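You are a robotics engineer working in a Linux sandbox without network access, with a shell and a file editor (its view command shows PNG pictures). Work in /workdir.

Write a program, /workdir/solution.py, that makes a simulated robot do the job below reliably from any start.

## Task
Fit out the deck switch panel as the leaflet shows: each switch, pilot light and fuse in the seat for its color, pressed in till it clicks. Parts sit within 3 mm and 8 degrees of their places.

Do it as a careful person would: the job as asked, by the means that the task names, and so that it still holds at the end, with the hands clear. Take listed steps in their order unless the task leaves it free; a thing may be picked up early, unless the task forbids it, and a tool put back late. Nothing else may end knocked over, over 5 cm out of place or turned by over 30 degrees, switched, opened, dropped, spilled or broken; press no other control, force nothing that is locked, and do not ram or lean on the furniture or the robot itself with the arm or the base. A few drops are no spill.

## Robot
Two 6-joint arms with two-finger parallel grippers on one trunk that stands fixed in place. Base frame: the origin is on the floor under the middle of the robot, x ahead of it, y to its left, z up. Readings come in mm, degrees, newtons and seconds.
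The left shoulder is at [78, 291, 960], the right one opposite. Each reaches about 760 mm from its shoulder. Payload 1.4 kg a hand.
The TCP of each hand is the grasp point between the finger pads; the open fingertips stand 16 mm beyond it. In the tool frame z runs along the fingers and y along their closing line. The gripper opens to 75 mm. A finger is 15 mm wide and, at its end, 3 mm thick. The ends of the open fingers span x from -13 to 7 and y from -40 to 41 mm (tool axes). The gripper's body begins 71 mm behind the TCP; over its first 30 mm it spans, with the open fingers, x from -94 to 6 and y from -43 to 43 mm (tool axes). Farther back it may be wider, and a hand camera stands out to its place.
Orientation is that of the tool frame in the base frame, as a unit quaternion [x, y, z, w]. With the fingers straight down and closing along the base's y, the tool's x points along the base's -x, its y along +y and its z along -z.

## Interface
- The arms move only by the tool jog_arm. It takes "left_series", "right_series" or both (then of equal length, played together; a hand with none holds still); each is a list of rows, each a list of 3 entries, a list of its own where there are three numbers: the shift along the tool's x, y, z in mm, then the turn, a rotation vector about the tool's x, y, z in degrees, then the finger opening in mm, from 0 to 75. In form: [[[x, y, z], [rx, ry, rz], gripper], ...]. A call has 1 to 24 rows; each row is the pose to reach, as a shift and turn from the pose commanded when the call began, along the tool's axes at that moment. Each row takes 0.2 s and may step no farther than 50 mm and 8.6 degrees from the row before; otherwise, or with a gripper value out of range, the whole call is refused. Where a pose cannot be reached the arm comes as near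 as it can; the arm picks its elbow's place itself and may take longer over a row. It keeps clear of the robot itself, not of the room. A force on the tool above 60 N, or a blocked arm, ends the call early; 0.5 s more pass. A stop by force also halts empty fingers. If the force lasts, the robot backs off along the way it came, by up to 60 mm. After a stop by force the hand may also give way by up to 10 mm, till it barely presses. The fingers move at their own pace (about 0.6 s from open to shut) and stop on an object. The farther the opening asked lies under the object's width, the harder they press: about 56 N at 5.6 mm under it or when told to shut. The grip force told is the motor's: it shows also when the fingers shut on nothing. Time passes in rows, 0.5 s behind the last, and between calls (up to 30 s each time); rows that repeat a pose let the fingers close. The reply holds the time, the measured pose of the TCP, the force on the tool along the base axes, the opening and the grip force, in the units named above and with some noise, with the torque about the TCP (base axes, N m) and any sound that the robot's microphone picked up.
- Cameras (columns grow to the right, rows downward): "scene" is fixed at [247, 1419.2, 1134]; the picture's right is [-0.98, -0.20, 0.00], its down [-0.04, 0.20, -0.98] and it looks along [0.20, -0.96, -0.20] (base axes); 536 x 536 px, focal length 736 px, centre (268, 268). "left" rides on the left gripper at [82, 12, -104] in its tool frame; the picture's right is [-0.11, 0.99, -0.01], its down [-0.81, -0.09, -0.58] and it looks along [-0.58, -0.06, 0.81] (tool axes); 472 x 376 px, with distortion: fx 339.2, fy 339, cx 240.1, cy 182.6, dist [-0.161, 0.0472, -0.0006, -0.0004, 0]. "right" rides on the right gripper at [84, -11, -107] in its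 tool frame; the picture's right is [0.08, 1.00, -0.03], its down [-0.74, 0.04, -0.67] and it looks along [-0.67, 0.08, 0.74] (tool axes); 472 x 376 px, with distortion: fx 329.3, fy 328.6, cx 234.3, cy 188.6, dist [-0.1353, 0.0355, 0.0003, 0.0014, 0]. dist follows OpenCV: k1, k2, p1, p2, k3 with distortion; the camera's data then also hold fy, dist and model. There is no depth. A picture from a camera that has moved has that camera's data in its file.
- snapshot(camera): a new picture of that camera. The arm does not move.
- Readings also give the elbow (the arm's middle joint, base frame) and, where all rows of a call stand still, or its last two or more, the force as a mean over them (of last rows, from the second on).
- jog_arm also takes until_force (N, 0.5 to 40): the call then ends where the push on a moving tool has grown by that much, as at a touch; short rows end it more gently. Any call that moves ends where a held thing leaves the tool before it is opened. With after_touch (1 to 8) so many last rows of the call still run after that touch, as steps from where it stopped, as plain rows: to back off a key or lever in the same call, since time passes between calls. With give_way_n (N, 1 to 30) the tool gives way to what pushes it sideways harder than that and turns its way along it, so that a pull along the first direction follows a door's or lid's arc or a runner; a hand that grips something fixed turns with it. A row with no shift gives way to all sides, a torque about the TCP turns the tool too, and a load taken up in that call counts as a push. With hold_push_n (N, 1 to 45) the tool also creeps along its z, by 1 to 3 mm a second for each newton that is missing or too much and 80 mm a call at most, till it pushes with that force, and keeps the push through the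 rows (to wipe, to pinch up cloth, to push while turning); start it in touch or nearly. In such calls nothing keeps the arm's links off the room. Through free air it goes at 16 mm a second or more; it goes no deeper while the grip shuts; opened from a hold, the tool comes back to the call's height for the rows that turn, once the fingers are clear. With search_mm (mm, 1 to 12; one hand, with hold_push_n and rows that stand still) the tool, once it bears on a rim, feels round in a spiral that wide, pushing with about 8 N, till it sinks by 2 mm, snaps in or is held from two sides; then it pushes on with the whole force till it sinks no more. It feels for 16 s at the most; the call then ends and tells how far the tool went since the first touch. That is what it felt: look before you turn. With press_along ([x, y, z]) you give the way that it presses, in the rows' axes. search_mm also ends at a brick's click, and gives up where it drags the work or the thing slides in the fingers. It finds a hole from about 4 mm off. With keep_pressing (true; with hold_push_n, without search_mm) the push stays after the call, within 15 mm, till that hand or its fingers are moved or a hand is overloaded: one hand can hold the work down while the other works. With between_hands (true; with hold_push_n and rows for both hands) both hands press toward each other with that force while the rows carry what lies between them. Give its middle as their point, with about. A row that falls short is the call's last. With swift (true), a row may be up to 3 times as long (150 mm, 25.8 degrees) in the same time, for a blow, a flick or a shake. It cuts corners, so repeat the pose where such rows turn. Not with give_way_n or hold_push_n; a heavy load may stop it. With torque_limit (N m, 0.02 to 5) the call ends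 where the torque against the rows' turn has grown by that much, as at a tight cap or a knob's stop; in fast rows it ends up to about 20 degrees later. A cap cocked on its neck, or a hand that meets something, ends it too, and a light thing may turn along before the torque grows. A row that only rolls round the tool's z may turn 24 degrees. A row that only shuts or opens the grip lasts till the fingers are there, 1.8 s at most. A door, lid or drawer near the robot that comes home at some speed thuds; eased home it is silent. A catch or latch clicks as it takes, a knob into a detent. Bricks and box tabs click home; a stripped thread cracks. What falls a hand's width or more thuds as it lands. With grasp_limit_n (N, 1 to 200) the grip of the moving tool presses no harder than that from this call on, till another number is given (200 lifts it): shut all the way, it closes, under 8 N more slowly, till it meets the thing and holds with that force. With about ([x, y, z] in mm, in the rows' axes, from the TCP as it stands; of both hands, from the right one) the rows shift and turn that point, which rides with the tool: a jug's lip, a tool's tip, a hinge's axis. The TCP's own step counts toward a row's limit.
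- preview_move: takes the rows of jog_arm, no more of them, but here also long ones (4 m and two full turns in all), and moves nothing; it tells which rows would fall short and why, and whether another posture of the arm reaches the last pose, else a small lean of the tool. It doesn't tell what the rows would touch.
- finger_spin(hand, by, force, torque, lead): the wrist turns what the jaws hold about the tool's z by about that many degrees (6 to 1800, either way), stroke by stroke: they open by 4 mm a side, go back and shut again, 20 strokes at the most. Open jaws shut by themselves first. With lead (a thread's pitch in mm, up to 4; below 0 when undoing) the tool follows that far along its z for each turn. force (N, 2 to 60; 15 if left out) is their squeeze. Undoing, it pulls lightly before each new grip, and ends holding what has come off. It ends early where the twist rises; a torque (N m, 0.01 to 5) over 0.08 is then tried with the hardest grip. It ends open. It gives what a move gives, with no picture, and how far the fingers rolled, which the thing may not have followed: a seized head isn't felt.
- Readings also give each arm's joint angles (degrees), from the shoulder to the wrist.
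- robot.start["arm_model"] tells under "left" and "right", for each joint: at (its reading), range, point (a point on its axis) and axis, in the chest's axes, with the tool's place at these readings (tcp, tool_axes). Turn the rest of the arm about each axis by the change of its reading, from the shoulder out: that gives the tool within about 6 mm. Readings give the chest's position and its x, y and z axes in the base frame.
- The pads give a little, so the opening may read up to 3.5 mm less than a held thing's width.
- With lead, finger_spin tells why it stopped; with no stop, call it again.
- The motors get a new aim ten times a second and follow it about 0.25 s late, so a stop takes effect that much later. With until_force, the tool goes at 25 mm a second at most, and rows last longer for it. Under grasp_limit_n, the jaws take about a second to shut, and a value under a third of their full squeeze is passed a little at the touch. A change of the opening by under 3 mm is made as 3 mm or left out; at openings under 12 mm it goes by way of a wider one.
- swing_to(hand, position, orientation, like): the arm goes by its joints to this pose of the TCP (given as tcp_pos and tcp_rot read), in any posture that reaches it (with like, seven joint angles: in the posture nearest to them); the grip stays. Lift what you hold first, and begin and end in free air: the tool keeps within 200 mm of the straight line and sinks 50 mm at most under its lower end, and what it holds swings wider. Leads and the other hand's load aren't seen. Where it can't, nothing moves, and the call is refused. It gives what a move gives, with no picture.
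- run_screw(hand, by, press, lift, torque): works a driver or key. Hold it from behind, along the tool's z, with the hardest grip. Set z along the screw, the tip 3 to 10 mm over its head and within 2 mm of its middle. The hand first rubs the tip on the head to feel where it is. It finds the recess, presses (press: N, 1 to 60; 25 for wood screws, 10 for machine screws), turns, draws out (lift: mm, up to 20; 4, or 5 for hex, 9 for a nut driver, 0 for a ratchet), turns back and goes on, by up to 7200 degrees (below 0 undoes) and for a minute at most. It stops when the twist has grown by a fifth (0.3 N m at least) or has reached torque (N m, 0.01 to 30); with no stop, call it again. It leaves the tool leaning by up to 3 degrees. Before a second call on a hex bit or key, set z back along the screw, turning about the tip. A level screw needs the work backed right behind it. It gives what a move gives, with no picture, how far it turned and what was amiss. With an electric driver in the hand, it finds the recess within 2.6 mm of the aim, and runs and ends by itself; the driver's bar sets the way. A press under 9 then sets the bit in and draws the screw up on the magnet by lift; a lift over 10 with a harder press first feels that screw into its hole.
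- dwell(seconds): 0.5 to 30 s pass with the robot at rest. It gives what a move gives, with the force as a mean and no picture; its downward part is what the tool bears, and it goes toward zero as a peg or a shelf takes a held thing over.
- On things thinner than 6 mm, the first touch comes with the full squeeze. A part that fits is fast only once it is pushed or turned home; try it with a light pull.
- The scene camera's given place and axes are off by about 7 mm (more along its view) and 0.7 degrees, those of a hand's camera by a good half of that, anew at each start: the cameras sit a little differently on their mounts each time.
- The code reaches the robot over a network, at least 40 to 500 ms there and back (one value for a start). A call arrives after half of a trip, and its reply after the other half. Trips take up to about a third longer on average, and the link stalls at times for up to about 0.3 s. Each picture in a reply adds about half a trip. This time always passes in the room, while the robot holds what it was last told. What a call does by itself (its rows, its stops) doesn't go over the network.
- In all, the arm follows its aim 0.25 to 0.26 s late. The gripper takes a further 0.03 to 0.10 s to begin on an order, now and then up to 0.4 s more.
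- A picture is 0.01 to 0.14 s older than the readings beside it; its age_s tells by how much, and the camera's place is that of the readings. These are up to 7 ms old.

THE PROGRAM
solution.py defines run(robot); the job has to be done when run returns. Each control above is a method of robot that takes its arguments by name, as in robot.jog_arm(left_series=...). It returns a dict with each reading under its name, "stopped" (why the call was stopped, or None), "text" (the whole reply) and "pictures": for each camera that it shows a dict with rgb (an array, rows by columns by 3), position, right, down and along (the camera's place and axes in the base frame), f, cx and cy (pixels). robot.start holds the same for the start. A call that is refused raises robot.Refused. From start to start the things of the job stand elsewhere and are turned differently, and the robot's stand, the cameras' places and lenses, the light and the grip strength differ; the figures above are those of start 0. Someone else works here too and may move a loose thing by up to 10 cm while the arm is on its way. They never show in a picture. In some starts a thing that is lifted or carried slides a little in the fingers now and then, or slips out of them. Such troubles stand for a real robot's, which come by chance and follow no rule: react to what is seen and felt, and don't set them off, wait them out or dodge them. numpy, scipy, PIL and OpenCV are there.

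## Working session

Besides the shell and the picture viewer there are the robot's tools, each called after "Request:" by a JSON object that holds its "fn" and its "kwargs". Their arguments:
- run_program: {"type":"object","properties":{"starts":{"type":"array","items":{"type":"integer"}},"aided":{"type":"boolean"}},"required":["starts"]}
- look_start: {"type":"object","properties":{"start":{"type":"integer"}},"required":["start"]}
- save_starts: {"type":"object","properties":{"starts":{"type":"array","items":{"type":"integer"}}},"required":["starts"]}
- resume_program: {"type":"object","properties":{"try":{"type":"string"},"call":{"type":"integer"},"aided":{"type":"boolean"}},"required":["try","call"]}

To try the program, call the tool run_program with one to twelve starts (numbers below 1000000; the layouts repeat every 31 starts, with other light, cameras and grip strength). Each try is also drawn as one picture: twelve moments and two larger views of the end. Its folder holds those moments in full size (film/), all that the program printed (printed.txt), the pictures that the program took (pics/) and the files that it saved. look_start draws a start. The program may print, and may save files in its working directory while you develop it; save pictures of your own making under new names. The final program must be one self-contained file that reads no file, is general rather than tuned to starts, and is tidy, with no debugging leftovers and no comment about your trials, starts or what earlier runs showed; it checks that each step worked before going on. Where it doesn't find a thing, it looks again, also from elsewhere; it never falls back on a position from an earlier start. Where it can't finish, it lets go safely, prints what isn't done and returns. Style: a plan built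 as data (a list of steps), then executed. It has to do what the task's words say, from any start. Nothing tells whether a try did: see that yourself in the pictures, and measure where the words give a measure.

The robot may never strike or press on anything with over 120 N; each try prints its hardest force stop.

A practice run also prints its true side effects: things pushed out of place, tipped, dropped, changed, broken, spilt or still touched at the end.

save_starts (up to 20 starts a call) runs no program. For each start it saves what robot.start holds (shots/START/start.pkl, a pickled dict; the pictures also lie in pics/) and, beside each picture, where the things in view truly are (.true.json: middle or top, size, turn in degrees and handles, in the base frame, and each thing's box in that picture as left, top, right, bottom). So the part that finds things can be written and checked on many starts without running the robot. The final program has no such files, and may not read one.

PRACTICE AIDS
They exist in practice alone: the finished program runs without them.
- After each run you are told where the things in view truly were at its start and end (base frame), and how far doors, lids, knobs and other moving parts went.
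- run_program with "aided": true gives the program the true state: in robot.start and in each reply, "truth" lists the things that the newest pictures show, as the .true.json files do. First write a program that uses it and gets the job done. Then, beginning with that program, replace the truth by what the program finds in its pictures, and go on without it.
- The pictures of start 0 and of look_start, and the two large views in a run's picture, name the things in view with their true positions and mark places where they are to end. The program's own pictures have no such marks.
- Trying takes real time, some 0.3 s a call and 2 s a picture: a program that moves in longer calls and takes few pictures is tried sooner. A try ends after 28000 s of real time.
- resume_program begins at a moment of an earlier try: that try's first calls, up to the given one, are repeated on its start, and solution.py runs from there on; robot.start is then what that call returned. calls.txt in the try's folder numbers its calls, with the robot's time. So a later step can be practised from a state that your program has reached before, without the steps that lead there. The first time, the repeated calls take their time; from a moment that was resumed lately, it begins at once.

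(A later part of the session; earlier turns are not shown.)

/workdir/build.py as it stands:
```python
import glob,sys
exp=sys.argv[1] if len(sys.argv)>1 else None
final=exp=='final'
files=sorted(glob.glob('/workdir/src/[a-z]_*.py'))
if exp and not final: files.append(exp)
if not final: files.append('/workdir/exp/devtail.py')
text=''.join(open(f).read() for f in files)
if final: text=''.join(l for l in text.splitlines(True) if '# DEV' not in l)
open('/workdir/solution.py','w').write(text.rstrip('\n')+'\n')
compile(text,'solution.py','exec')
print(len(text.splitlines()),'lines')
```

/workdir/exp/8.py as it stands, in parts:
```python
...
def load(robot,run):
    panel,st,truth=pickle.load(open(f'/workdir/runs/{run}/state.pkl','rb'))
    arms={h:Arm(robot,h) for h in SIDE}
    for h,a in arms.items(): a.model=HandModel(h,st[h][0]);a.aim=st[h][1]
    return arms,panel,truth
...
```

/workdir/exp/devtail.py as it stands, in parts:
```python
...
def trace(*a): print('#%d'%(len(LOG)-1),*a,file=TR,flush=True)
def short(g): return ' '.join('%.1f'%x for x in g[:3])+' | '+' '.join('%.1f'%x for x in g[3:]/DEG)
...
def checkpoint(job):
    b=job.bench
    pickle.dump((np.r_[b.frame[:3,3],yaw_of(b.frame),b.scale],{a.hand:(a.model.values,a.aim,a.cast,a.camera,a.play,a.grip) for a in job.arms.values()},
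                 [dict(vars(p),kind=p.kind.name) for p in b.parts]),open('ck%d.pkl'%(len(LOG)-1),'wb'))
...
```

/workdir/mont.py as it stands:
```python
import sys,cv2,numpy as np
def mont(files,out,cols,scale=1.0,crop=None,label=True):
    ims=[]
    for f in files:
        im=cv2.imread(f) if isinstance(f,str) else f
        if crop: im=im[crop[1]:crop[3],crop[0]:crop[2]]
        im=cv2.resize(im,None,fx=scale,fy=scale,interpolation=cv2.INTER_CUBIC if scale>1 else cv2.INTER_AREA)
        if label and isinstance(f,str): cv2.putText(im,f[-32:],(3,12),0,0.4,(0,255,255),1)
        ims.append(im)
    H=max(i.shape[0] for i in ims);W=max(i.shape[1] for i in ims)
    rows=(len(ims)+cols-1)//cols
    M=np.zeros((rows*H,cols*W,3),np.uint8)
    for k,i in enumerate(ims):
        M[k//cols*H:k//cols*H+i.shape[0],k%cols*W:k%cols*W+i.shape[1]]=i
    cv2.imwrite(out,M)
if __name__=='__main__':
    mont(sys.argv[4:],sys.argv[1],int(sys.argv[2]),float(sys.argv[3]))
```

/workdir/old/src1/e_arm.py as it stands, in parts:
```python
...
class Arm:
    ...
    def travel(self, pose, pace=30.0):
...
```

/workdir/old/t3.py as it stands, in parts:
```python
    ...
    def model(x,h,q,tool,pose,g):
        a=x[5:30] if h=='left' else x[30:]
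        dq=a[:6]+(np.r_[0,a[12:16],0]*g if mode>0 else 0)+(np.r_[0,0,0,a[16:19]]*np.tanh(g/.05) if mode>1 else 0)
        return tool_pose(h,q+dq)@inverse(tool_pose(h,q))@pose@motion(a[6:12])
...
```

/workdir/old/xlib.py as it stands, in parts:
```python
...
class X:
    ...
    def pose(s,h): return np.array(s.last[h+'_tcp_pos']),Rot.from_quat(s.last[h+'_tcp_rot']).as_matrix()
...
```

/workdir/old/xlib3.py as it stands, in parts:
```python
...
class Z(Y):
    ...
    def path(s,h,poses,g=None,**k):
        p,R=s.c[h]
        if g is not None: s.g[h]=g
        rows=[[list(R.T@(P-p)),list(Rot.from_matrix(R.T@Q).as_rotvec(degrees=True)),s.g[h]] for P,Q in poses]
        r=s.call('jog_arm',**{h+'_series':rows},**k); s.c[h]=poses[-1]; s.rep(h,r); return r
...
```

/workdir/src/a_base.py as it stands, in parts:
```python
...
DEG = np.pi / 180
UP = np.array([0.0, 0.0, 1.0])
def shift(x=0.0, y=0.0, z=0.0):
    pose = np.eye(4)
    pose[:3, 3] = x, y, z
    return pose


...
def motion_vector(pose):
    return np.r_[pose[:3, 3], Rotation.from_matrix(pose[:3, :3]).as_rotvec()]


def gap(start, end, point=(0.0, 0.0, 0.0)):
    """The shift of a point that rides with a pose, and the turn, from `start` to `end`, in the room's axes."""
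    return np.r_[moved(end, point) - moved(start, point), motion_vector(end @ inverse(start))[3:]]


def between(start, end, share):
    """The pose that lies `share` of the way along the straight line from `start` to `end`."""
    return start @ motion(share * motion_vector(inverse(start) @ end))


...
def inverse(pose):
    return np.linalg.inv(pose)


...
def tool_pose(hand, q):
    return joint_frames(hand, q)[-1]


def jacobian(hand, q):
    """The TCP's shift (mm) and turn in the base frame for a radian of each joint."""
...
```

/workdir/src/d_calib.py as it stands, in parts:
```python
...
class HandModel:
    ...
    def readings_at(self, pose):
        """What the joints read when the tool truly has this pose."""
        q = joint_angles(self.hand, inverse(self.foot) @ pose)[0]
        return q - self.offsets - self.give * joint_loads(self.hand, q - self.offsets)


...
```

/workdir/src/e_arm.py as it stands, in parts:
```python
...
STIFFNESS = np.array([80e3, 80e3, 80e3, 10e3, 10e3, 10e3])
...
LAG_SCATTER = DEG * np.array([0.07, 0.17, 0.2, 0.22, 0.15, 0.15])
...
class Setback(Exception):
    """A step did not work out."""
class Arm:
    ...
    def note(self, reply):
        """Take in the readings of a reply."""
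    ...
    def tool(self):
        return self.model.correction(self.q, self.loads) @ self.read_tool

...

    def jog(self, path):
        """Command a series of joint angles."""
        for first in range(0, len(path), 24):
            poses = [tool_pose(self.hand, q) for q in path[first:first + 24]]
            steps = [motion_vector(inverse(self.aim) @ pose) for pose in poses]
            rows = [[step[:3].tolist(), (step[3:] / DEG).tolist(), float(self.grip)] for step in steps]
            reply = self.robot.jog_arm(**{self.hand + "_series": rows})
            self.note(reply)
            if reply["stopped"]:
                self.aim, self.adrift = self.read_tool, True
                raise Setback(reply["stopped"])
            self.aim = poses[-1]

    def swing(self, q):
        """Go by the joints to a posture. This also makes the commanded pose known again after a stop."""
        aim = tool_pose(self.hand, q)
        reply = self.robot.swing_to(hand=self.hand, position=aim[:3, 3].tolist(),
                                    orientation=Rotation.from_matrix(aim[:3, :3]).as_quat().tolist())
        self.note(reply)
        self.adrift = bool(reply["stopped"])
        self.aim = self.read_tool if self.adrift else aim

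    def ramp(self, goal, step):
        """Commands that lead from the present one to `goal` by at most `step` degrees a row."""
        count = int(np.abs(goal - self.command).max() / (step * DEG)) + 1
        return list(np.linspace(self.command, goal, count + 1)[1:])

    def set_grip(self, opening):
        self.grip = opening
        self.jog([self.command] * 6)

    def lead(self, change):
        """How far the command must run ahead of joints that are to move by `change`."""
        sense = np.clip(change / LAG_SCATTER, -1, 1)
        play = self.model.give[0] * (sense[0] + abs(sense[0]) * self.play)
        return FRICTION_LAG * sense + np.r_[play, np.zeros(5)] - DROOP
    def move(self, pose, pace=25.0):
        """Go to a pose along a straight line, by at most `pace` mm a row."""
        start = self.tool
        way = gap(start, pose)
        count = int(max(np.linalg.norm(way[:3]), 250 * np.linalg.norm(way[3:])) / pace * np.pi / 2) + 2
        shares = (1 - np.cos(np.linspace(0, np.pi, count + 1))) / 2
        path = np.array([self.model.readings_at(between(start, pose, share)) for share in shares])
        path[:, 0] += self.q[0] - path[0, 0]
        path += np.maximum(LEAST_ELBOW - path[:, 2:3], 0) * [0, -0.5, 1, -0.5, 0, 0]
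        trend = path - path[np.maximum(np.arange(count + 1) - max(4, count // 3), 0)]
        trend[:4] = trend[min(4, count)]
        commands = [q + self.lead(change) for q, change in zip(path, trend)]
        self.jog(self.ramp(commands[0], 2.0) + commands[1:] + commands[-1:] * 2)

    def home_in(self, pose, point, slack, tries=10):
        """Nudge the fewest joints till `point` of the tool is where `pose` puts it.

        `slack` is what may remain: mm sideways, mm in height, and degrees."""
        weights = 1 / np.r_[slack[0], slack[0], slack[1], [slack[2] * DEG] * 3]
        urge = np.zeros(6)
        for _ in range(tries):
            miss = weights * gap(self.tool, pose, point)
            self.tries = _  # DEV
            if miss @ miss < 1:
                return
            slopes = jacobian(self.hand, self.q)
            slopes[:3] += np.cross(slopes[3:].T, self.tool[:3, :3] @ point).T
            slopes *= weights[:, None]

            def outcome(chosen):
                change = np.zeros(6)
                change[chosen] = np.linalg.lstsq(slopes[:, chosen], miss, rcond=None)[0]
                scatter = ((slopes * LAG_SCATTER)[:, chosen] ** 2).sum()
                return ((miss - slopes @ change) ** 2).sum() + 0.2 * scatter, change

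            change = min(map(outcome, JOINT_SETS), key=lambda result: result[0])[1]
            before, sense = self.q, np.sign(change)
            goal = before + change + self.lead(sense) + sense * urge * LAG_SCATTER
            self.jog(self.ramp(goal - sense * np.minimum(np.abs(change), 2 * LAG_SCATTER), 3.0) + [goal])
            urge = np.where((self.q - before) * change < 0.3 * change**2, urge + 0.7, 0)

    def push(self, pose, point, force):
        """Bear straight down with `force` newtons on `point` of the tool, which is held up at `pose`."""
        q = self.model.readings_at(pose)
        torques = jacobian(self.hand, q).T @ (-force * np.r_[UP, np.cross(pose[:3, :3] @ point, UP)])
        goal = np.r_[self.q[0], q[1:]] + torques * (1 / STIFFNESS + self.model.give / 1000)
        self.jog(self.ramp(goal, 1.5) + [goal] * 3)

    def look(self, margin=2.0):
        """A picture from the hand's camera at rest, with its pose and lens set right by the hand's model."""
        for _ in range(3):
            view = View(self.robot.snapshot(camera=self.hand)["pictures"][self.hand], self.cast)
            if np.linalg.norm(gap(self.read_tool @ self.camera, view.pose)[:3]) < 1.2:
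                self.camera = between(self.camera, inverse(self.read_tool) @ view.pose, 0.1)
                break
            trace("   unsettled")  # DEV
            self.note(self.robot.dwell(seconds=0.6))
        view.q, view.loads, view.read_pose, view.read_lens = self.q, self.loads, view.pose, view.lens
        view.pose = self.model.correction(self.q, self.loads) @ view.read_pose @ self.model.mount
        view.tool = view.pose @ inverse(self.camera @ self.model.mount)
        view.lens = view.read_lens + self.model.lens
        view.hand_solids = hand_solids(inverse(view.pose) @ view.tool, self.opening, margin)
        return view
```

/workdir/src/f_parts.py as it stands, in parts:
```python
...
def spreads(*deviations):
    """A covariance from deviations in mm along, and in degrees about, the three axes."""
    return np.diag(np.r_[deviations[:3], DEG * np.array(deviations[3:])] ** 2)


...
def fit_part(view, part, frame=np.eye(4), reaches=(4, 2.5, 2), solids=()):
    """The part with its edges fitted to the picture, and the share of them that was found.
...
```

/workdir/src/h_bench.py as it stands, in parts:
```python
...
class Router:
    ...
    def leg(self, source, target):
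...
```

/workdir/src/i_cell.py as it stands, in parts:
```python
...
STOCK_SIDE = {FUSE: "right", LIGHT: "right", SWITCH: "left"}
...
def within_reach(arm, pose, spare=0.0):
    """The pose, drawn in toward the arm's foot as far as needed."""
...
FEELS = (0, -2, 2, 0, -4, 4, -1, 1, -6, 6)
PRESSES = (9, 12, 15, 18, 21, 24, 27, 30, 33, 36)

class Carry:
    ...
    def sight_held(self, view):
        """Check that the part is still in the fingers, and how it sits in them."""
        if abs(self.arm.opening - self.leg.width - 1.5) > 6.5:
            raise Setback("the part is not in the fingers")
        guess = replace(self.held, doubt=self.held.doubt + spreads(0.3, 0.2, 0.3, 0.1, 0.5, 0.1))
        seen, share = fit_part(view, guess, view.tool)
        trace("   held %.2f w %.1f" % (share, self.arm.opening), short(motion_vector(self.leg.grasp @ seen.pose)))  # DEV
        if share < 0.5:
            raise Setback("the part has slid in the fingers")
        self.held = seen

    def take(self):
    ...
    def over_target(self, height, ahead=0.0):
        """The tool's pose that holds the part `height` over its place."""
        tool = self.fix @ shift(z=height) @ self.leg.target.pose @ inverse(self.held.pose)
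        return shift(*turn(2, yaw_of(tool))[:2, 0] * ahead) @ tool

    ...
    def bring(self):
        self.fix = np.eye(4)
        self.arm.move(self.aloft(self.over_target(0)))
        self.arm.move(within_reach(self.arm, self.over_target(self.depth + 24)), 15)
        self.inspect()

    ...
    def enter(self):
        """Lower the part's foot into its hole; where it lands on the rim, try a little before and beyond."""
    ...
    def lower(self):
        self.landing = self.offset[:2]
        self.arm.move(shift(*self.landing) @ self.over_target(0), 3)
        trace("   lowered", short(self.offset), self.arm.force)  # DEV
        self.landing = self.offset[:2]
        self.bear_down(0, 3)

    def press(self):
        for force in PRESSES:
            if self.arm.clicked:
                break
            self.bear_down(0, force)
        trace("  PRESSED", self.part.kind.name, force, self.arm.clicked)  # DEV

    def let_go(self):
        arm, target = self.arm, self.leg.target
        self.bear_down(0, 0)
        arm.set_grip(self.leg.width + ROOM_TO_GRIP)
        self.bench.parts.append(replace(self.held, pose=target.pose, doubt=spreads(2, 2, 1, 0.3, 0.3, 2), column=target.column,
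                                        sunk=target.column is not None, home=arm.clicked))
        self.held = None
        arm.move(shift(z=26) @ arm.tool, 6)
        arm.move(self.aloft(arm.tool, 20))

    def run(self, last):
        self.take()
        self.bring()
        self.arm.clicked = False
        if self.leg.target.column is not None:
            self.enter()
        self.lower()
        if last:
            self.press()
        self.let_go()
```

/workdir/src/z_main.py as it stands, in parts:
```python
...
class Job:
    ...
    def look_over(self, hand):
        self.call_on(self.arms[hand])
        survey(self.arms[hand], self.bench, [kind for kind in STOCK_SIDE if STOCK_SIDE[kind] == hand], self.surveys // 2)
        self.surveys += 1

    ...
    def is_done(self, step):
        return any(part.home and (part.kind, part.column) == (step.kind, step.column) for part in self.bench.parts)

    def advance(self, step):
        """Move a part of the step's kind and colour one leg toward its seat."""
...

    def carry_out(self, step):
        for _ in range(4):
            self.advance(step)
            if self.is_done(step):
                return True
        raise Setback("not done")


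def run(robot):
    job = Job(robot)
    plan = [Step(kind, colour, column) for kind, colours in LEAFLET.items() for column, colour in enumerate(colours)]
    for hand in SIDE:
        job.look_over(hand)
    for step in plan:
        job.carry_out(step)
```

Request:
{"fn": "resume_program", "kwargs": {"try": "024_start5", "call": 202}}

```text
start 5: the program ran to its end; ended at 449 s after 50 calls; force stops 0; side effects: none; picture: runs/028_start5/film.png
truly, at the start (base frame, mm): rocker switch middle [335.0, 312.0, 760.0], turned 57.0 degrees; pilot light middle [423.0, -326.0, 762.0], turned -153.0 degrees; fuse middle [539.0, -176.0, 766.0], turned -60.0 degrees; rocker switch middle [353.0, 151.0, 760.0], turned 80.0 degrees; pilot light middle [387.0, -264.0, 762.0], turned 177.0 degrees; fuse middle [611.0, -299.0, 766.0], turned 120.0 degrees; rocker switch middle [497.0, 363.0, 760.0], turned -115.0 degrees; pilot light middle [432.0, -238.0, 762.0], turned 0.0 degrees; fuse middle [530.0, -264.0, 766.0], turned -60.0 degrees; rocker switch middle [584.0, 391.0, 760.0], turned -68.0 degrees; pilot light middle [504.0, -361.0, 762.0], turned -34.0 degrees; fuse middle [566.0, -325.0, 766.0], turned 120.0 degrees; pilot light middle [468.0, -299.0, 762.0], turned -17.0 degrees; fuse middle [494.0, -202.0, 766.0], turned 120.0 degrees; rocker switch middle [596.0, 468.0, 760.0], turned -117.0 degrees; pilot light middle [458.0, -387.0, 762.0], turned -22.0 degrees
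truly, at the end (base frame, mm): rocker switch middle [335.0, 312.0, 760.0], turned 57.0 degrees; pilot light middle [423.0, -326.0, 762.0], turned -153.0 degrees; fuse middle [539.0, -175.0, 766.0], turned -60.0 degrees; rocker switch middle [353.0, 151.0, 760.0], turned 80.0 degrees; pilot light middle [387.0, -264.0, 762.0], turned 177.0 degrees; fuse middle [611.0, -299.0, 766.0], turned 120.0 degrees; rocker switch middle [497.0, 363.0, 760.0], turned -115.0 degrees; pilot light middle [551.0, 79.0, 787.0], turned 26.0 degrees; fuse middle [530.0, -264.0, 766.0], turned -60.0 degrees; rocker switch middle [584.0, 391.0, 760.0], turned -68.0 degrees; pilot light middle [504.0, -361.0, 762.0], turned -34.0 degrees; fuse middle [566.0, -325.0, 766.0], turned 120.0 degrees; rocker switch middle [606.0, 305.0, 760.0], turned -95.0 degrees; pilot light middle [468.0, -299.0, 762.0], turned -17.0 degrees; fuse middle [494.0, -202.0, 766.0], turned 120.0 degrees; rocker switch middle [596.0, 468.0, 760.0], turned -117.0 degrees
real 58 s cpu 1
```

```bash
cd /workdir && cat runs/028_start5/trace.txt | cut -c1-250
```

```text
#14 20 2 4 0.4 0.6 -0.6 | 0.2 -0.2 0.1 [-3.6 -2.5  6. ] False 168.05433396126483
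#16 26 2 5 0.3 0.7 -0.2 | 0.2 0.0 -0.1 [-4.1 -2.2  4.8] False 214.2327819126932
#18 30 2 5 0.7 0.7 -0.1 | -0.2 0.3 -0.1 [-4.8 -3.   3.6] False 243.94531828148612
#20 34 2 6 -0.1 0.7 -1.5 | 0.4 -0.2 -0.0 [-0.4  0.3  7.5] True 270.47186843038105
#22 38 2 7 -0.0 0.8 -1.5 | 0.2 0.1 -0.0 [-1.8 -1.8  7. ] True 297.5698323863936
#24 42 2 8 -0.6 1.7 -1.4 | 0.2 0.6 0.1 [-2.9 -0.9  3.5] True 323.52197395010666
#26 !! jog_arm stopped in row 10 (right hand): the arm was blocked (hand on something outside); the commanded pose is now the measured one []
#27 46 2 8 -2.3 -1.4 25.7 | -0.3 0.9 -0.1 [ 0.2  0.  -0.7] True 361.53736755407044
#35 !! jog_arm stopped in row 11 (right hand): the arm was blocked (hand on something outside); the commanded pose is now the measured one []
#36 50 2 9 -4.0 0.4 22.2 | -0.2 1.1 0.2 [0.5 0.4 0. ] True 381.6882406305967
#44 42 4 8 -1.6 -0.1 -1.5 | 0.1 0.6 -0.1 [-4.6 -2.8  3.8] True 321.99453288142456
#46 42 8 8 -1.8 -0.1 -1.6 | 0.6 0.6 -0.0 [-1.8 -0.6  7. ] True 321.7103759761372
#48 36 10 7 -1.0 -0.9 -1.6 | 0.1 0.7 -0.1 [-2.9 -1.9  5.7] True 282.9516855187808
```

```bash
cd /workdir && python - <<'E'
exec(open('dev.py').read())
L=pickle.load(open('runs/024_start5/log.pkl','rb'))
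for lo,hi in ((51,79),(91,116),(130,134)):
    print([(i,L[i][2]['right_gripper_width'],L[i][2]['right_finger_force']) for i in range(lo,hi) if L[i][0]=='jog_arm'])
print(L[133][2]['text'][-500:], len(L[133][1]['right_series']))
E
grep -l "left the tool" runs/*/printed.txt runs/*/trace.txt
```

```text
[(51, 14.2, 50.6), (52, 14.2, 51.4), (54, 14.2, 51.0), (55, 14.2, 50.9), (56, 14.2, 51.4), (57, 14.2, 51.7), (59, 14.2, 50.8), (61, 14.2, 50.8), (62, 14.2, 50.8), (63, 14.2, 51.2), (64, 14.2, 51.4), (65, 14.2, 50.4), (66, 14.2, 50.7), (67, 14.2, 51.1), (68, 14.2, 50.9), (69, 14.2, 51.0), (70, 14.2, 51.1), (71, 14.2, 50.3), (72, 14.2, 51.0), (73, 14.2, 51.1), (74, 14.2, 51.5), (75, 14.2, 50.9), (76, 14.2, 51.0), (77, 14.2, 50.2), (78, 30.2, 0.1)]
[(91, 14.6, 50.8), (92, 14.6, 51.2), (94, 14.6, 50.7), (95, 14.6, 50.8), (96, 14.6, 50.9), (97, 14.6, 50.5), (99, 14.6, 51.3), (101, 14.6, 51.4), (102, 14.6, 51.3), (103, 14.6, 51.0), (104, 14.6, 50.7), (105, 14.6, 50.8), (106, 14.6, 51.3), (107, 14.6, 50.9), (108, 14.6, 51.4), (109, 14.6, 50.8), (110, 14.6, 50.9), (111, 14.6, 50.6), (112, 14.6, 50.6), (113, 14.6, 51.1), (114, 14.6, 51.1), (115, 14.6, 50.9)]
[(130, 12.8, 51.6), (131, 12.8, 51.0), (133, 0.0, 39.5)]
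.015, 0.214]
right_contact_force: [-0.3, 0.5, -2.6]
right_moment: [-0.04, -0.04, 0.0]
right_gripper_width: 0.0
right_finger_force: 39.5
right_joint angles: [0.8, 21.4, 0.0, 107.6, 26.4, 92.1, 0.6]
right_elbow: [175.9, -298.1, 1206.2]
right joints allow a turn about the tool's z of: [120.0, -120.0]
chest position: [0.1, 0.0, 959.9]
chest axes: [[1.0, 0.0, 0.0], [0.0, 1.0, 0.0], [0.0, 0.0, 1.0]]
stopped in row 8 (right hand): the held thing left the tool; the commanded pose is now the measured one 11
runs/024_start5/printed.txt
runs/024_start5/trace.txt
```

```bash
cd /workdir && python - <<'E'
p='src/e_arm.py';s=open(p).read()
a=s.index('    def jog(self, path):');b=s.index('    def set_grip(')
s=s[:a]+'''    def jog(self, path):
        """Command a series of joint angles."""
        for first in range(0, len(path), 24):
            poses = [tool_pose(self.hand, q) for q in path[first:first + 24]]
            steps = [motion_vector(inverse(self.aim) @ pose) for pose in poses]
            rows = [[step[:3].tolist(), (step[3:] / DEG).tolist(), float(self.grip)] for step in steps]
            reply = self.robot.jog_arm(**{self.hand + "_series": rows})
            self.note(reply)
            self.aim = poses[-1]
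            if reply["stopped"] or "out of reach" in reply["text"]:
                self.aim, self.adrift = self.read_tool, True
            if self.adrift:
                self.swing(self.q)
            if reply["stopped"]:
                raise Setback(reply["stopped"])

    def swing(self, q):
        """Go by the joints to a posture. This also makes the commanded pose known again after a stop."""
        aim = tool_pose(self.hand, q)
        try:
            reply = self.robot.swing_to(hand=self.hand, position=aim[:3, 3].tolist(),
                                        orientation=Rotation.from_matrix(aim[:3, :3]).as_quat().tolist(),
                                        like=np.insert(q / DEG, 2, 0).tolist())
        except self.robot.Refused:
            return
        self.note(reply)
        self.adrift = bool(reply["stopped"])
        self.aim = self.read_tool if self.adrift else aim

    def ramp(self, goal, pace):
        """Commands that lead from the present one to `goal`, by about `pace` mm a row."""
        count = int(travel(self.aim, tool_pose(self.hand, goal)) / pace) + 1
        return list(np.linspace(self.command, goal, count + 1)[1:])

'''+s[b:]
s=s.replace('''        way = gap(start, pose)
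        count = int(max(np.linalg.norm(way[:3]), 250 * np.linalg.norm(way[3:])) / pace * np.pi / 2) + 2
''','''        count = int(travel(start, pose) / pace * np.pi / 2) + 2
''')
s=s.replace('self.ramp(commands[0], 2.0)','self.ramp(commands[0], 20)').replace('2 * LAG_SCATTER), 3.0)','2 * LAG_SCATTER), 30)')
a=s.index('    def push(');b=s.index('    def look(')
s=s[:a]+'''    def bearing(self, pose, point, force):
        """The command that bears straight down with `force` newtons on `point` of the tool, held up at `pose`."""
        q = self.model.readings_at(pose)
        torques = jacobian(self.hand, q).T @ (-force * np.r_[UP, np.cross(pose[:3, :3] @ point, UP)])
        return np.r_[self.q[0], q[1:]] + torques * (1 / STIFFNESS + self.model.give / 1000)

    def push(self, pose, point, force):
        goal = self.bearing(pose, point, force)
        self.jog(self.ramp(goal, 15) + [goal] * 3)

    def stroke(self, pose, point, force):
        """Raise the push to `force` for a moment, and ease it again."""
        rise = self.ramp(self.bearing(pose, point, force), 42)[:11]
        self.jog(rise + rise[-1:] + rise[::-1] + [self.command])

'''+s[b:]
open(p,'w').write(s)
p='src/a_base.py';s=open(p).read()
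s=s.replace('''def between(''','''def travel(start, end):
    """The length of the way between two poses in mm, with a turn counted as an arc."""
    way = gap(start, end)
    return max(np.linalg.norm(way[:3]), 300 * np.linalg.norm(way[3:]))


def between(''')
open(p,'w').write(s)
p='src/i_cell.py';s=open(p).read()
s=s.replace('PRESSES = (9, 12, 15, 18, 21, 24, 27, 30, 33, 36)','PRESSES = (11, 16, 22, 28, 33, 37, 41, 45, 49)')
a=s.index('    def press(');b=s.index('    def let_go(')
s=s[:a]+'''    def press(self):
        """Press ever harder till the part clicks."""
        for force in PRESSES:
            if self.arm.clicked:
                break
            self.arm.stroke(shift(*self.landing) @ self.over_target(0), self.held.pose[:3, 3], force)
            trace("   stroke", force, short(self.offset), self.arm.force, self.arm.clicked)  # DEV

'''+s[b:]
s=s.replace('''    def run(self, last):
        self.take()
        self.bring()
        self.arm.clicked = False
        if self.leg.target.column is not None:
            self.enter()
        self.lower()
        if last:
            self.press()
        self.let_go()
''','''    def run(self, last):
        self.take()
        self.bring()
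        self.arm.clicked = False
        try:
            if self.leg.target.column is not None:
                self.enter()
            self.lower()
            if last:
                self.press()
        finally:
            self.let_go()
''')
s=s.replace('''        if share < 0.5:
            raise Setback("the part has slid in the fingers")
''','''        if share < 0.7:
            guesses = [replace(self.held, pose=shift(x, 0, z) @ self.held.pose, doubt=spreads(2, 0.5, 2, 0.5, 5, 0.5)) for x in range(-6, 7, 2) for z in range(-4, 9, 2)]
            seen, share = max((fit_part(view, guess, view.tool) for guess in guesses), key=lambda result: result[1])
            trace("   !! REFIT %.2f" % share, short(motion_vector(self.leg.grasp @ seen.pose)))  # DEV
''')
open(p,'w').write(s)
p='src/z_main.py';s=open(p).read()
a=s.index('    def carry_out(');b=s.index('def run(robot)')
s=s[:a]+'''    def carry_out(self, step):
        troubles = 0
        for _ in range(6):
            checkpoint(self)  # DEV
            try:
                self.advance(step)
            except Setback as trouble:
                trace("!! SETBACK", step, trouble)  # DEV
                for arm in self.arms.values():
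                    if np.linalg.norm(gap(arm.tool, arm.rest)[:3]) > 30:
                        arm.look()
                        arm.set_grip(60.0)
                        arm.move(within_reach(arm, shift(z=max(self.bench.cruise + 30 - arm.tool[2, 3], 0)) @ arm.tool))
                        arm.look()
                troubles += 1
                if troubles > 1:
                    break
                self.look_over(STOCK_SIDE[step.kind])
            if self.is_done(step):
                return True
        print("not done:", step)


'''+s[b:]
open(p,'w').write(s)
E
python build.py; nproc; free -g | head -2; df -h /workdir | tail -1
```

```text
1528 lines
2
               total        used        free      shared  buff/cache   available
Mem:               3           0           3           0           0           3
/dev/vda        252G  2.4G   79G   3% /
```

Request:
{"fn": "run_program", "kwargs": {"starts": [5,8,12,20]}}

```text
start 5: the program ran to its end; ended at 2591 s after 1629 calls; force stops 0; side effects: none; picture: runs/029_start5/film.png
truly, at the start (base frame, mm): rocker switch middle [335.0, 312.0, 760.0], turned 57.0 degrees; pilot light middle [423.0, -326.0, 762.0], turned -153.0 degrees; fuse middle [539.0, -176.0, 766.0], turned -60.0 degrees; rocker switch middle [353.0, 151.0, 760.0], turned 80.0 degrees; pilot light middle [387.0, -264.0, 762.0], turned 177.0 degrees; fuse middle [611.0, -299.0, 766.0], turned 120.0 degrees; rocker switch middle [497.0, 363.0, 760.0], turned -115.0 degrees; pilot light middle [432.0, -238.0, 762.0], turned 0.0 degrees; fuse middle [530.0, -264.0, 766.0], turned -60.0 degrees; rocker switch middle [584.0, 391.0, 760.0], turned -68.0 degrees; pilot light middle [504.0, -361.0,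 762.0], turned -34.0 degrees; fuse middle [566.0, -325.0, 766.0], turned 120.0 degrees; pilot light middle [468.0, -299.0, 762.0], turned -17.0 degrees; fuse middle [494.0, -202.0, 766.0], turned 120.0 degrees; rocker switch middle [596.0, 468.0, 760.0], turned -117.0 degrees; pilot light middle [458.0, -387.0, 762.0], turned -22.0 degrees
truly, at the end (base frame, mm): rocker switch middle [335.0, 312.0, 760.0], turned 57.0 degrees; fuse middle [589.0, 168.0, 796.0], turned -90.0 degrees; rocker switch middle [526.0, 155.0, 803.0], turned 89.0 degrees; pilot light middle [551.0, 123.0, 787.0], turned -137.0 degrees; fuse middle [589.0, 123.0, 796.0], turned 90.0 degrees; rocker switch middle [497.0, 363.0, 760.0], turned -115.0 degrees; pilot light middle [551.0, 168.0, 787.0], turned 45.0 degrees; fuse middle [589.0, 78.0, 796.0], turned -90.0 degrees; rocker switch middle [520.0, 25.0, 803.0], turned -90.0 degrees; pilot light middle [550.0, -56.0, 787.0], turned 14.0 degrees; fuse middle [589.0, 33.0, 796.0], turned 90.0 degrees; rocker switch middle [524.0, 72.0, 803.0], turned -90.0 degrees; pilot light middle [551.0, -11.0, 787.0], turned 15.0 degrees; fuse middle [589.0, -11.0, 796.0], turned 90.0 degrees; rocker switch middle [596.0, 468.0, 760.0], turned -117.0 degrees; pilot light middle [551.0, 34.0, 787.0], turned 32.0 degrees
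not done: black switch in seat 1
not done: black switch in seat 2
not done: white switch in seat 3
not done: red switch in seat 4
not done: white switch in seat 5
not done: red switch in seat 6
real 2284 s cpu 109

start 8: the program ran to its end; ended at 3196 s after 1906 calls; force stops 1, the hardest at 60 N; side effects: none; picture: runs/029_start8/film.png
truly, at the start (base frame, mm): rocker switch middle [497.0, 521.0, 751.0], turned 62.0 degrees; pilot light middle [493.0, -173.0, 753.0], turned 32.0 degrees; fuse middle [700.0, -278.0, 757.0], turned 106.0 degrees; rocker switch middle [403.0, 482.0, 751.0], turned -80.0 degrees; pilot light middle [524.0, -316.0, 753.0], turned 81.0 degrees; fuse middle [632.0, -218.0, 757.0], turned -82.0 degrees; rocker switch middle [483.0, 318.0, 751.0], turned 127.0 degrees; pilot light middle [561.0, -233.0, 753.0], turned -163.0 degrees; fuse middle [670.0, -135.0, 757.0], turned 102.0 degrees; rocker switch middle [348.0, 269.0, 751.0], turned -71.0 degrees; pilot light middle [508.0, -245.0, 753.0], turned 68.0 degrees; fuse middle [685.0, -207.0, 757.0], turned -78.0 degrees; rocker switch middle [336.0, 210.0, 751.0], turned -77.0 degrees; pilot light middle [545.0, -162.0, 753.0], turned 67.0 degrees; fuse middle [617.0, -146.0, 757.0], turned -82.0 degrees; rocker switch middle [528.0, 465.0, 751.0], turned -105.0 degrees
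truly, at the end (base frame, mm): rocker switch middle [534.0, 174.0, 795.0], turned 93.0 degrees; pilot light middle [554.0, 228.0, 779.0], turned 67.0 degrees; fuse middle [593.0, 230.0, 788.0], turned 94.0 degrees; rocker switch middle [510.0, 225.0, 777.0], turned -86.0 degrees; pilot light middle [567.0, 45.0, 779.0], turned 115.0 degrees; fuse middle [594.0, 185.0, 794.0], turned -86.0 degrees; rocker switch middle [522.0, 42.0, 777.0], turned 94.0 degrees; pilot light middle [561.0, 137.0, 779.0], turned -131.0 degrees; fuse middle [670.0, -137.0, 757.0], turned 102.0 degrees; rocker switch middle [537.0, 81.0, 795.0], turned -85.0 degrees; pilot light middle [564.0, 91.0, 779.0], turned 102.0 degrees; fuse middle [603.0, 93.0, 788.0], turned -86.0 degrees; rocker switch middle [516.0, 133.0, 777.0], turned -86.0 degrees; pilot light middle [558.0, 182.0, 779.0], turned 101.0 degrees; fuse middle [606.0, 48.0, 794.0], turned -86.0 degrees; rocker switch middle [528.0, 465.0, 751.0], turned -105.0 degrees
not done: red fuse in seat 2
not done: orange fuse in seat 3
not done: yellow fuse in seat 5
not done: yellow fuse in seat 6
not done: black switch in seat 2
not done: red switch in seat 4
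not done: red switch in seat 6
real 2695 s cpu 90

start 12: the program ran to its end; ended at 1828 s after 981 calls; force stops 1, the hardest at 60 N; side effects: none; picture: runs/029_start12/film.png
truly, at the start (base frame, mm): rocker switch middle [532.0, 456.0, 761.0], turned -44.0 degrees; pilot light middle [520.0, -205.0, 763.0], turned 133.0 degrees; fuse middle [601.0, -210.0, 768.0], turned 86.0 degrees; rocker switch middle [423.0, 502.0, 761.0], turned -73.0 degrees; pilot light middle [467.0, -119.0, 763.0], turned -168.0 degrees; fuse middle [666.0, -134.0, 768.0], turned -94.0 degrees; rocker switch middle [460.0, 364.0, 761.0], turned -121.0 degrees; pilot light middle [526.0, -124.0, 763.0], turned 146.0 degrees; fuse middle [655.0, -296.0, 768.0], turned -94.0 degrees; rocker switch middle [328.0, 336.0, 761.0], turned -75.0 degrees; pilot light middle [515.0, -285.0, 763.0], turned -73.0 degrees; fuse middle [607.0, -130.0, 768.0], turned -94.0 degrees; rocker switch middle [390.0, 217.0, 761.0], turned -43.0 degrees; pilot light middle [461.0, -200.0, 763.0], turned -133.0 degrees; fuse middle [661.0, -215.0, 768.0], turned 86.0 degrees; rocker switch middle [603.0, 482.0, 761.0], turned -88.0 degrees
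truly, at the end (base frame, mm): rocker switch middle [494.0, 197.0, 790.0], turned -83.0 degrees; pilot light middle [549.0, 153.0, 792.0], turned 153.0 degrees; fuse middle [581.0, 258.0, 802.0], turned 97.0 degrees; rocker switch middle [488.0, 248.0, 790.0], turned -83.0 degrees; pilot light middle [543.0, 203.0, 792.0], turned -131.0 degrees; fuse middle [667.0, -134.0, 768.0], turned -94.0 degrees; rocker switch middle [500.0, 147.0, 790.0], turned -83.0 degrees; pilot light middle [538.0, 254.0, 792.0], turned -178.0 degrees; fuse middle [655.0, -296.0, 768.0], turned -94.0 degrees; rocker switch middle [506.0, 97.0, 790.0], turned -83.0 degrees; pilot light middle [567.0, 2.0, 792.0], turned -36.0 degrees; fuse middle [598.0, 107.0, 802.0], turned -83.0 degrees; rocker switch middle [512.0, 46.0, 790.0], turned -83.0 degrees; pilot light middle [561.0, 52.0, 792.0], turned -113.0 degrees; fuse middle [610.0, 7.0, 802.0], turned 97.0 degrees; rocker switch middle [518.0, -4.0, 790.0], turned -83.0 degrees
not done: red fuse in seat 2
not done: orange fuse in seat 3
real 1540 s cpu 50

start 20: the program ran to its end; ended at 1625 s after 921 calls; force stops 0; side effects: none; picture: runs/029_start20/film.png
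truly, at the start (base frame, mm): rocker switch middle [386.0, 331.0, 764.0], turned -82.0 degrees; pilot light middle [465.0, -282.0, 766.0], turned -165.0 degrees; fuse middle [538.0, -281.0, 771.0], turned 91.0 degrees; rocker switch middle [519.0, 520.0, 764.0], turned -100.0 degrees; pilot light middle [409.0, -210.0, 766.0], turned 171.0 degrees; fuse middle [536.0, -207.0, 771.0], turned -89.0 degrees; rocker switch middle [594.0, 443.0, 764.0], turned -59.0 degrees; pilot light middle [408.0, -137.0, 766.0], turned 63.0 degrees; fuse middle [588.0, -133.0, 771.0], turned -89.0 degrees; rocker switch middle [566.0, 377.0, 764.0], turned 84.0 degrees; pilot light middle [461.0, -136.0, 766.0], turned 119.0 degrees; fuse middle [534.0, -134.0, 771.0], turned 89.0 degrees; rocker switch middle [436.0, 493.0, 764.0], turned -140.0 degrees; pilot light middle [411.0, -284.0, 766.0], turned 115.0 degrees; fuse middle [590.0, -206.0, 771.0], turned -89.0 degrees; rocker switch middle [479.0, 400.0, 764.0], turned 106.0 degrees
truly, at the end (base frame, mm): pilot light middle [565.0, 135.0, 792.0], turned -121.0 degrees; fuse middle [600.0, 228.0, 802.0], turned 93.0 degrees; fuse middle [602.0, 182.0, 801.0], turned -87.0 degrees; rocker switch middle [520.0, 133.0, 791.0], turned -87.0 degrees; fuse middle [604.0, 136.0, 801.0], turned -87.0 degrees; rocker switch middle [526.0, -5.0, 791.0], turned 93.0 degrees; pilot light middle [567.0, 89.0, 792.0], turned 141.0 degrees; fuse middle [606.0, 90.0, 801.0], turned 93.0 degrees; rocker switch middle [524.0, 41.0, 791.0], turned 93.0 degrees; pilot light middle [569.0, 43.0, 792.0], turned 148.0 degrees; fuse middle [610.0, -1.0, 801.0], turned -87.0 degrees; rocker switch middle [522.0, 87.0, 791.0], turned 93.0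 degrees; pilot light middle [571.0, -3.0, 792.0], turned -133.0 degrees; fuse middle [608.0, 44.0, 802.0], turned -87.0 degrees; parts block middle [501.0, -211.0, 757.0], turned -89.0 degrees; davit block leaflet middle [862.0, -125.0, 890.0], turned 93.0 degrees
real 1422 s cpu 42
```

```bash
cd /workdir; for r in runs/029* runs/03[0-2]*; do echo $r; grep '!!' $r/trace.txt | cut -c1-200 | head -30; done
```

```text
runs/029_start12
#201 !! SETBACK red fuse in seat 2 the part is not where it was
#231 !! SETBACK red fuse in seat 2 the part is not where it was
#242 !! SETBACK orange fuse in seat 3 the part is not where it was
#271 !! SETBACK orange fuse in seat 3 the part is not where it was
#356 !! jog_arm stopped in row 5 (left hand): the force on the tool passed its limit at 60 N (the readings are from after the stop); the commanded pose is now the measured one []
#361 !! SETBACK green fuse in seat 4 stopped in row 5 (left hand): the force on the tool passed its limit at 60 N (the readings are from after the stop); the commanded pose is now the measured one
#403    !! REFIT 0.88 0.7 0.2 -11.4 | 0.1 5.8 -0.0
runs/029_start20
#282    !! REFIT 0.91 -0.2 -0.8 0.0 | -0.1 -0.5 0.0
#400    !! REFIT 1.00 2.5 -0.9 -0.2 | -0.2 3.9 0.1
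#567    !! REFIT 1.00 -0.2 -0.7 -0.8 | 0.5 0.9 0.0
#611    !! REFIT 0.85 -1.5 -1.0 0.4 | -0.1 3.1 -0.0
#629    !! REFIT 0.76 -2.0 -1.2 -0.3 | -0.1 10.3 -0.0
#639    !! REFIT 0.98 4.0 -0.8 -2.0 | -0.1 2.0 -0.0
runs/029_start5
#302    !! REFIT 1.00 2.1 0.0 -0.8 | 0.0 3.0 -0.0
#423 !! jog_arm stopped in row 10 (left hand): the arm was blocked; the commanded pose is now the measured one []
#428 !! SETBACK green light in seat 1 stopped in row 10 (left hand): the arm was blocked; the commanded pose is now the measured one
#549    !! REFIT 0.98 3.8 -7.5 -1.6 | -1.4 -0.7 -0.0
#570 !! jog_arm stopped in row 9 (left hand): the arm was blocked; the commanded pose is now the measured one []
#575 !! SETBACK yellow light in seat 2 stopped in row 9 (left hand): the arm was blocked; the commanded pose is now the measured one
#617    !! REFIT 0.75 2.4 0.2 1.8 | 0.0 0.2 0.0
#661 !! jog_arm stopped in row 10 (right hand): the arm was blocked (hand on something outside); the commanded pose is now the measured one []
#666 !! SETBACK green light in seat 3 stopped in row 10 (right hand): the arm was blocked (hand on something outside); the commanded pose is now the measured one
#715    !! REFIT 0.84 -1.0 2.3 0.5 | -6.4 -1.7 -0.0
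#756    !! REFIT 0.98 4.5 -0.8 -1.3 | 0.1 -0.4 -0.0
#920 !! SETBACK black switch in seat 1 the part is not where it was
#961    !! REFIT 0.90 1.7 -0.2 6.2 | -0.4 7.0 -0.2
#967    !! REFIT 0.93 4.5 -0.6 7.8 | -0.7 3.8 -0.5
#1116 !! SETBACK black switch in seat 1 the part does not go into its hole
#1123 !! SETBACK black switch in seat 2 the part is not where it was
#1146 !! SETBACK black switch in seat 2 the part is not where it was
#1171    !! REFIT 0.98 -1.2 -0.4 -1.2 | -0.6 -0.5 0.2
#1329 !! SETBACK white switch in seat 3 the part does not go into its hole
#1352 !! SETBACK white switch in seat 3 the part is not where it was
#1536 !! SETBACK red switch in seat 4 the part does not go into its hole
#1559 !! SETBACK red switch in seat 4 the part is not where it was
#1566 !! SETBACK white switch in seat 5 the part is not where it was
#1589 !! SETBACK white switch in seat 5 the part is not where it was
#1598 !! SETBACK red switch in seat 6 the part is not where it was
#1625 !! SETBACK red switch in seat 6 the part is not where it was
runs/029_start8
#192 !! jog_arm stopped in row 8 (left hand): the force on the tool passed its limit at 60 N (the readings are from after the stop); the commanded pose is now the measured one []
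#197 !! SETBACK blue fuse in seat 1 stopped in row 8 (left hand): the force on the tool passed its limit at 60 N (the readings are from after the stop); the commanded pose is now the measured one
#330    !! REFIT 1.00 -1.1 -0.0 -0.8 | 0.0 12.2 -0.0
#356 !! jog_arm stopped in row 9 (left hand): the arm was blocked; the commanded pose is now the measured one []
#361 !! SETBACK red fuse in seat 2 stopped in row 9 (left hand): the arm was blocked; the commanded pose is now the measured one
#388 !! SETBACK red fuse in seat 2 the part is not where it was
#400 !! SETBACK orange fuse in seat 3 the part is not where it was
#427 !! SETBACK orange fuse in seat 3 the part is not where it was
#452    !! REFIT 0.98 2.0 -0.6 0.6 | -0.2 -2.9 0.1
#491 !! jog_arm None ['right hand out of reach, approached as far as the arm can: row 1 (row 1: the arm is stretched; short by 12.0 mm and 1.0 degrees)']
#599    !! REFIT 0.98 0.5 -0.7 -0.8 | -0.1 6.7 0.0
#617 !! jog_arm stopped in row 10 (right hand): the arm was blocked; the commanded pose is now the measured one []
#622 !! SETBACK yellow fuse in seat 5 stopped in row 10 (right hand): the arm was blocked; the commanded pose is now the measured one
#693 !! jog_arm stopped in row 11 (left hand): the arm was blocked (hand on something outside); the commanded pose is now the measured one []
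#698 !! SETBACK yellow fuse in seat 5 stopped in row 11 (left hand): the arm was blocked (hand on something outside); the commanded pose is now the measured one
#750 !! jog_arm None ['right hand out of reach, approached as far as the arm can: row 16 (row 16: the arm is stretched; short by 40.0 mm and 6.0 degrees)']
#753 !! jog_arm stopped in row 11 (right hand): the arm was blocked; the commanded pose is now the measured one []
#756 !! jog_arm None ['heard: thud']
#758 !! SETBACK yellow fuse in seat 6 stopped in row 11 (right hand): the arm was blocked; the commanded pose is now the measured one
#784 !! SETBACK yellow fuse in seat 6 the part is not where it was
#812 !! SETBACK green light in seat 1 the part is not in the fingers
#1071    !! REFIT 0.86 -3.7 -0.9 1.2 | -0.1 5.0 -0.0
#1086    !! REFIT 0.84 2.6 -0.7 -5.0 | -0.1 2.4 -0.0
#1117    !! REFIT 0.83 -1.7 -0.7 0.1 | -0.1 5.6 0.0
#1418 !! SETBACK black switch in seat 2 the part does not go into its hole
#1443 !! SETBACK black switch in seat 2 the part is not where it was
#1737 !! SETBACK red switch in seat 4 the part does not go into its hole
#1760 !! SETBACK red switch in seat 4 the part is not where it was
#1879 !! SETBACK red switch in seat 6 the part is not where it was
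#1902 !! SETBACK red switch in seat 6 the part is not where it was
runs/03[0-2]*grep: runs/03[0-2]*/trace.txt: No such file or directory
```

```bash
cd /workdir && cat > tr.sh <<'E'
#!/bin/bash
awk -v a=$2 -v b=$3 '{n=substr($1,2)+0} n>=a && n<=b' /workdir/runs/$1/trace.txt | grep -v -E "${4:-found}" | cut -c1-${5:-130}
E
chmod +x tr.sh; ./tr.sh 029_start8 150 197 'panel|found'; echo; ./tr.sh 029_start12 318 361 'panel|found'; echo;  ./tr.sh 029_start8 305 361 'panel|found'
```

```text
#154    part 0.97 0.91 0.1 0.5 -0.4 | 0.2 -0.1 -0.4
#156    part 0.97 0.91 0.3 -0.1 0.1 | -0.0 -0.2 -0.2
#158    part 0.99 0.84 0.1 -0.2 0.6 | 0.2 -0.1 0.7
#163    part 0.97 0.86 0.3 0.2 0.4 | 0.2 -0.1 0.4
#163   at part 4 -0.4 0.1 0.3 | -0.8 0.0 -0.5
#166    held 1.00 w 27.7 -0.9 -0.0 0.4 | 0.1 0.3 -0.0
#170    held 0.95 w 27.7 -1.0 -0.1 0.4 | 0.1 0.4 -0.1
#172    held 0.81 w 27.7 -1.1 -0.1 0.5 | 0.1 0.4 -0.1
#175   hover 0 3 0.3 -0.2 16.1 | 0.3 -0.3 -0.7
#176    down -0.2 -0.2 10.7 | 0.1 -0.1 -0.2 [-0.9 -0.4  2. ]
#177    push 6 -1.3 -0.1 9.2 | 0.1 0.2 -0.1 [ 0.2 -0.4  5.2] False
#180    held 0.81 w 27.7 -1.2 -0.0 0.5 | 0.1 0.4 -0.1
#183   hover -2 3 -1.5 0.1 15.6 | -0.0 0.0 -0.2
#184    down -0.7 -0.6 10.2 | -0.1 -0.3 -0.0 [-0.5  0.1  1.8]
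#185    push 6 -1.8 -0.8 8.5 | -0.2 -0.0 -0.1 [0.5 0.6 3.8] False
#186    lowered -0.7 -0.8 8.6 | 0.1 -0.4 0.0 [-2.2  0.1  6. ]
#187    push 3 -1.2 -1.0 7.8 | 0.1 -0.3 -0.0 [-2.5  0.4  5.7] False
#188    stroke 11 -1.1 -0.9 4.0 | 0.1 -0.0 -0.1 [-1.6  0.7  5.6] False
#189    stroke 16 -1.1 -0.8 4.0 | 0.2 -0.2 -0.2 [-1.5 -0.3  6.8] False
#190    stroke 22 -1.2 -0.7 3.6 | 0.3 -0.1 -0.2 [-1.2 -0.7  6. ] False
#191    stroke 28 -1.6 -1.0 2.7 | 0.3 -0.0 -0.2 [-3.2  1.   3.2] False
#192 !! jog_arm stopped in row 8 (left hand): the force on the tool passed its limit at 60 N (the readings are from after the stop
#194    push 0 -0.5 -1.1 -0.0 | 0.3 -0.2 -0.2 [-0.8  0.2  0.4] True
#197 !! SETBACK blue fuse in seat 1 stopped in row 8 (left hand): the force on the tool passed its limit at 60 N (the readings are

#322    part 0.97 0.90 0.2 0.6 0.2 | -0.0 -0.2 -0.4
#324    part 0.99 0.91 0.3 -0.2 0.1 | -0.1 -0.2 -0.3
#326    part 0.99 0.91 -0.4 -0.2 0.1 | 0.0 -0.1 -0.2
#334    unsettled
#336    part 0.97 0.90 0.0 -0.1 0.4 | 0.1 0.0 -0.1
#336   at part 7 -1.1 0.9 -2.0 | 0.2 0.4 -0.0
#339    held 0.97 w 30.8 -1.3 -0.2 2.0 | 0.1 0.6 0.0
#343    held 0.95 w 30.8 -1.2 -0.2 2.1 | 0.1 0.7 0.0
#345    held 1.00 w 30.8 -1.0 -0.2 2.1 | 0.1 0.8 0.1
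#349   hover 0 4 -0.0 0.3 17.3 | 0.4 0.6 0.3
#350    down 0.4 -0.6 12.0 | 0.0 -0.1 -0.2 [ 2.  -1.6  3. ]
#351    push 6 -0.8 -0.7 9.5 | 0.1 0.3 -0.4 [1.4 0.2 3.4] False
#352    lowered 0.1 -0.8 7.0 | 0.4 -0.4 -0.2 [-0.9  0.5  4.5]
#353    push 3 -0.5 -1.1 6.6 | 0.4 -0.2 -0.4 [-0.7  1.3  4. ] False
#354    stroke 11 -0.4 -1.5 4.6 | 0.4 0.0 -0.5 [-0.1  0.8  8. ] False
#355    stroke 16 -0.7 -1.2 3.4 | 0.4 -0.1 -0.6 [-1.5 -0.3  7.8] False
#356 !! jog_arm stopped in row 5 (left hand): the force on the tool passed its limit at 60 N (the readings are from after the stop
#358    push 0 -0.2 -1.6 1.1 | 0.3 -0.1 -0.3 [-1.8  1.8 -1.5] True
#361 !! SETBACK green fuse in seat 4 stopped in row 5 (left hand): the force on the tool passed its limit at 60 N (the readings ar

#307   hover -4 9 -2.9 0.9 15.6 | -0.1 0.8 -0.2
#308    down -1.0 0.0 10.0 | 0.2 -0.6 -0.4 [2.9 1.4 0.9]
#309    push 6 -3.2 -0.1 -1.2 | -0.2 0.7 -0.4 [-0.4 -0.7  3.9] False
#310    lowered -1.5 0.7 1.2 | 0.1 0.1 -0.5 [ 3.7  1.4 -0.5]
#311    push 3 -2.6 -0.0 -0.8 | -0.2 0.6 -0.5 [-3.1 -1.9  2. ] False
#312    push 0 -1.7 0.8 0.5 | 0.0 0.3 -0.4 [-3.5 -2.3 -0.1] False
#315 red fuse in seat 2 [606.6   1.6 779.5] [('left', 40, 28, 1)]
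#321    part 0.99 0.82 0.1 0.8 0.1 | 0.0 -0.2 -0.1
#323    part 0.96 0.85 0.3 -0.0 -0.2 | 0.3 -0.1 0.5
#325    part 0.92 0.85 -0.1 -0.7 0.5 | 0.1 -0.0 0.7
#327    part 0.95 0.85 0.2 -0.0 0.5 | 0.2 0.0 0.7
#327   at part 1 0.1 0.4 -0.4 | -0.6 -0.3 -0.7
#330    held 0.63 w 27.7 0.0 -0.1 -1.8 | 0.0 0.2 -0.0
#330    !! REFIT 1.00 -1.1 -0.0 -0.8 | 0.0 12.2 -0.0
#334    held 1.00 w 27.7 -1.2 -0.1 -0.8 | 0.0 13.7 -0.0
#336    held 1.00 w 27.7 -1.1 -0.2 -0.9 | 0.0 14.1 -0.0
#339   hover 0 3 0.1 -0.4 16.0 | 0.3 0.0 0.0
#340    down 2.0 -1.3 11.2 | -0.2 -0.7 -0.2 [ 0.2 -0.2  2. ]
#341    push 6 0.7 -1.7 9.5 | -0.1 -0.0 -0.4 [ 0.3 -0.2  5.1] False
#344    held 1.00 w 27.7 -1.1 -0.2 -0.8 | 0.0 14.4 -0.0
#347   hover -2 3 -1.7 -0.2 15.7 | -0.0 0.0 0.0
#348    down -2.1 0.1 9.2 | 0.1 -0.0 -0.0 [-2.8  0.   3.8]
#349    push 6 -5.1 0.6 5.8 | 0.2 0.7 -0.1 [ 1.1 -1.4  3.8] False
#350    lowered -4.0 0.8 6.9 | 0.0 -0.6 0.2 [-4.4  1.1  4.3]
#351    push 3 -4.6 0.4 5.6 | 0.1 -0.3 0.1 [-3.8  0.6  4.9] False
#352    stroke 11 -4.5 -0.2 4.9 | 0.1 -0.3 0.2 [-4.   1.   6.6] False
#353    stroke 16 -3.9 -0.5 3.5 | 0.1 -0.1 0.3 [-4.8  1.3  7.3] False
#354    stroke 22 -4.1 -0.0 3.2 | 0.1 -0.4 0.4 [-6.5  0.7  8.3] False
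#355    stroke 28 -4.0 0.0 3.3 | 0.1 -0.2 0.4 [-5.2  0.5  7.8] False
#356 !! jog_arm stopped in row 9 (left hand): the arm was blocked; the commanded pose is now the measured one []
#358    push 0 -3.6 0.0 4.7 | 0.2 -0.9 0.4 [-0.3  0.7  0.8] False
#361 !! SETBACK red fuse in seat 2 stopped in row 9 (left hand): the arm was blocked; the commanded pose is now the measured one
```

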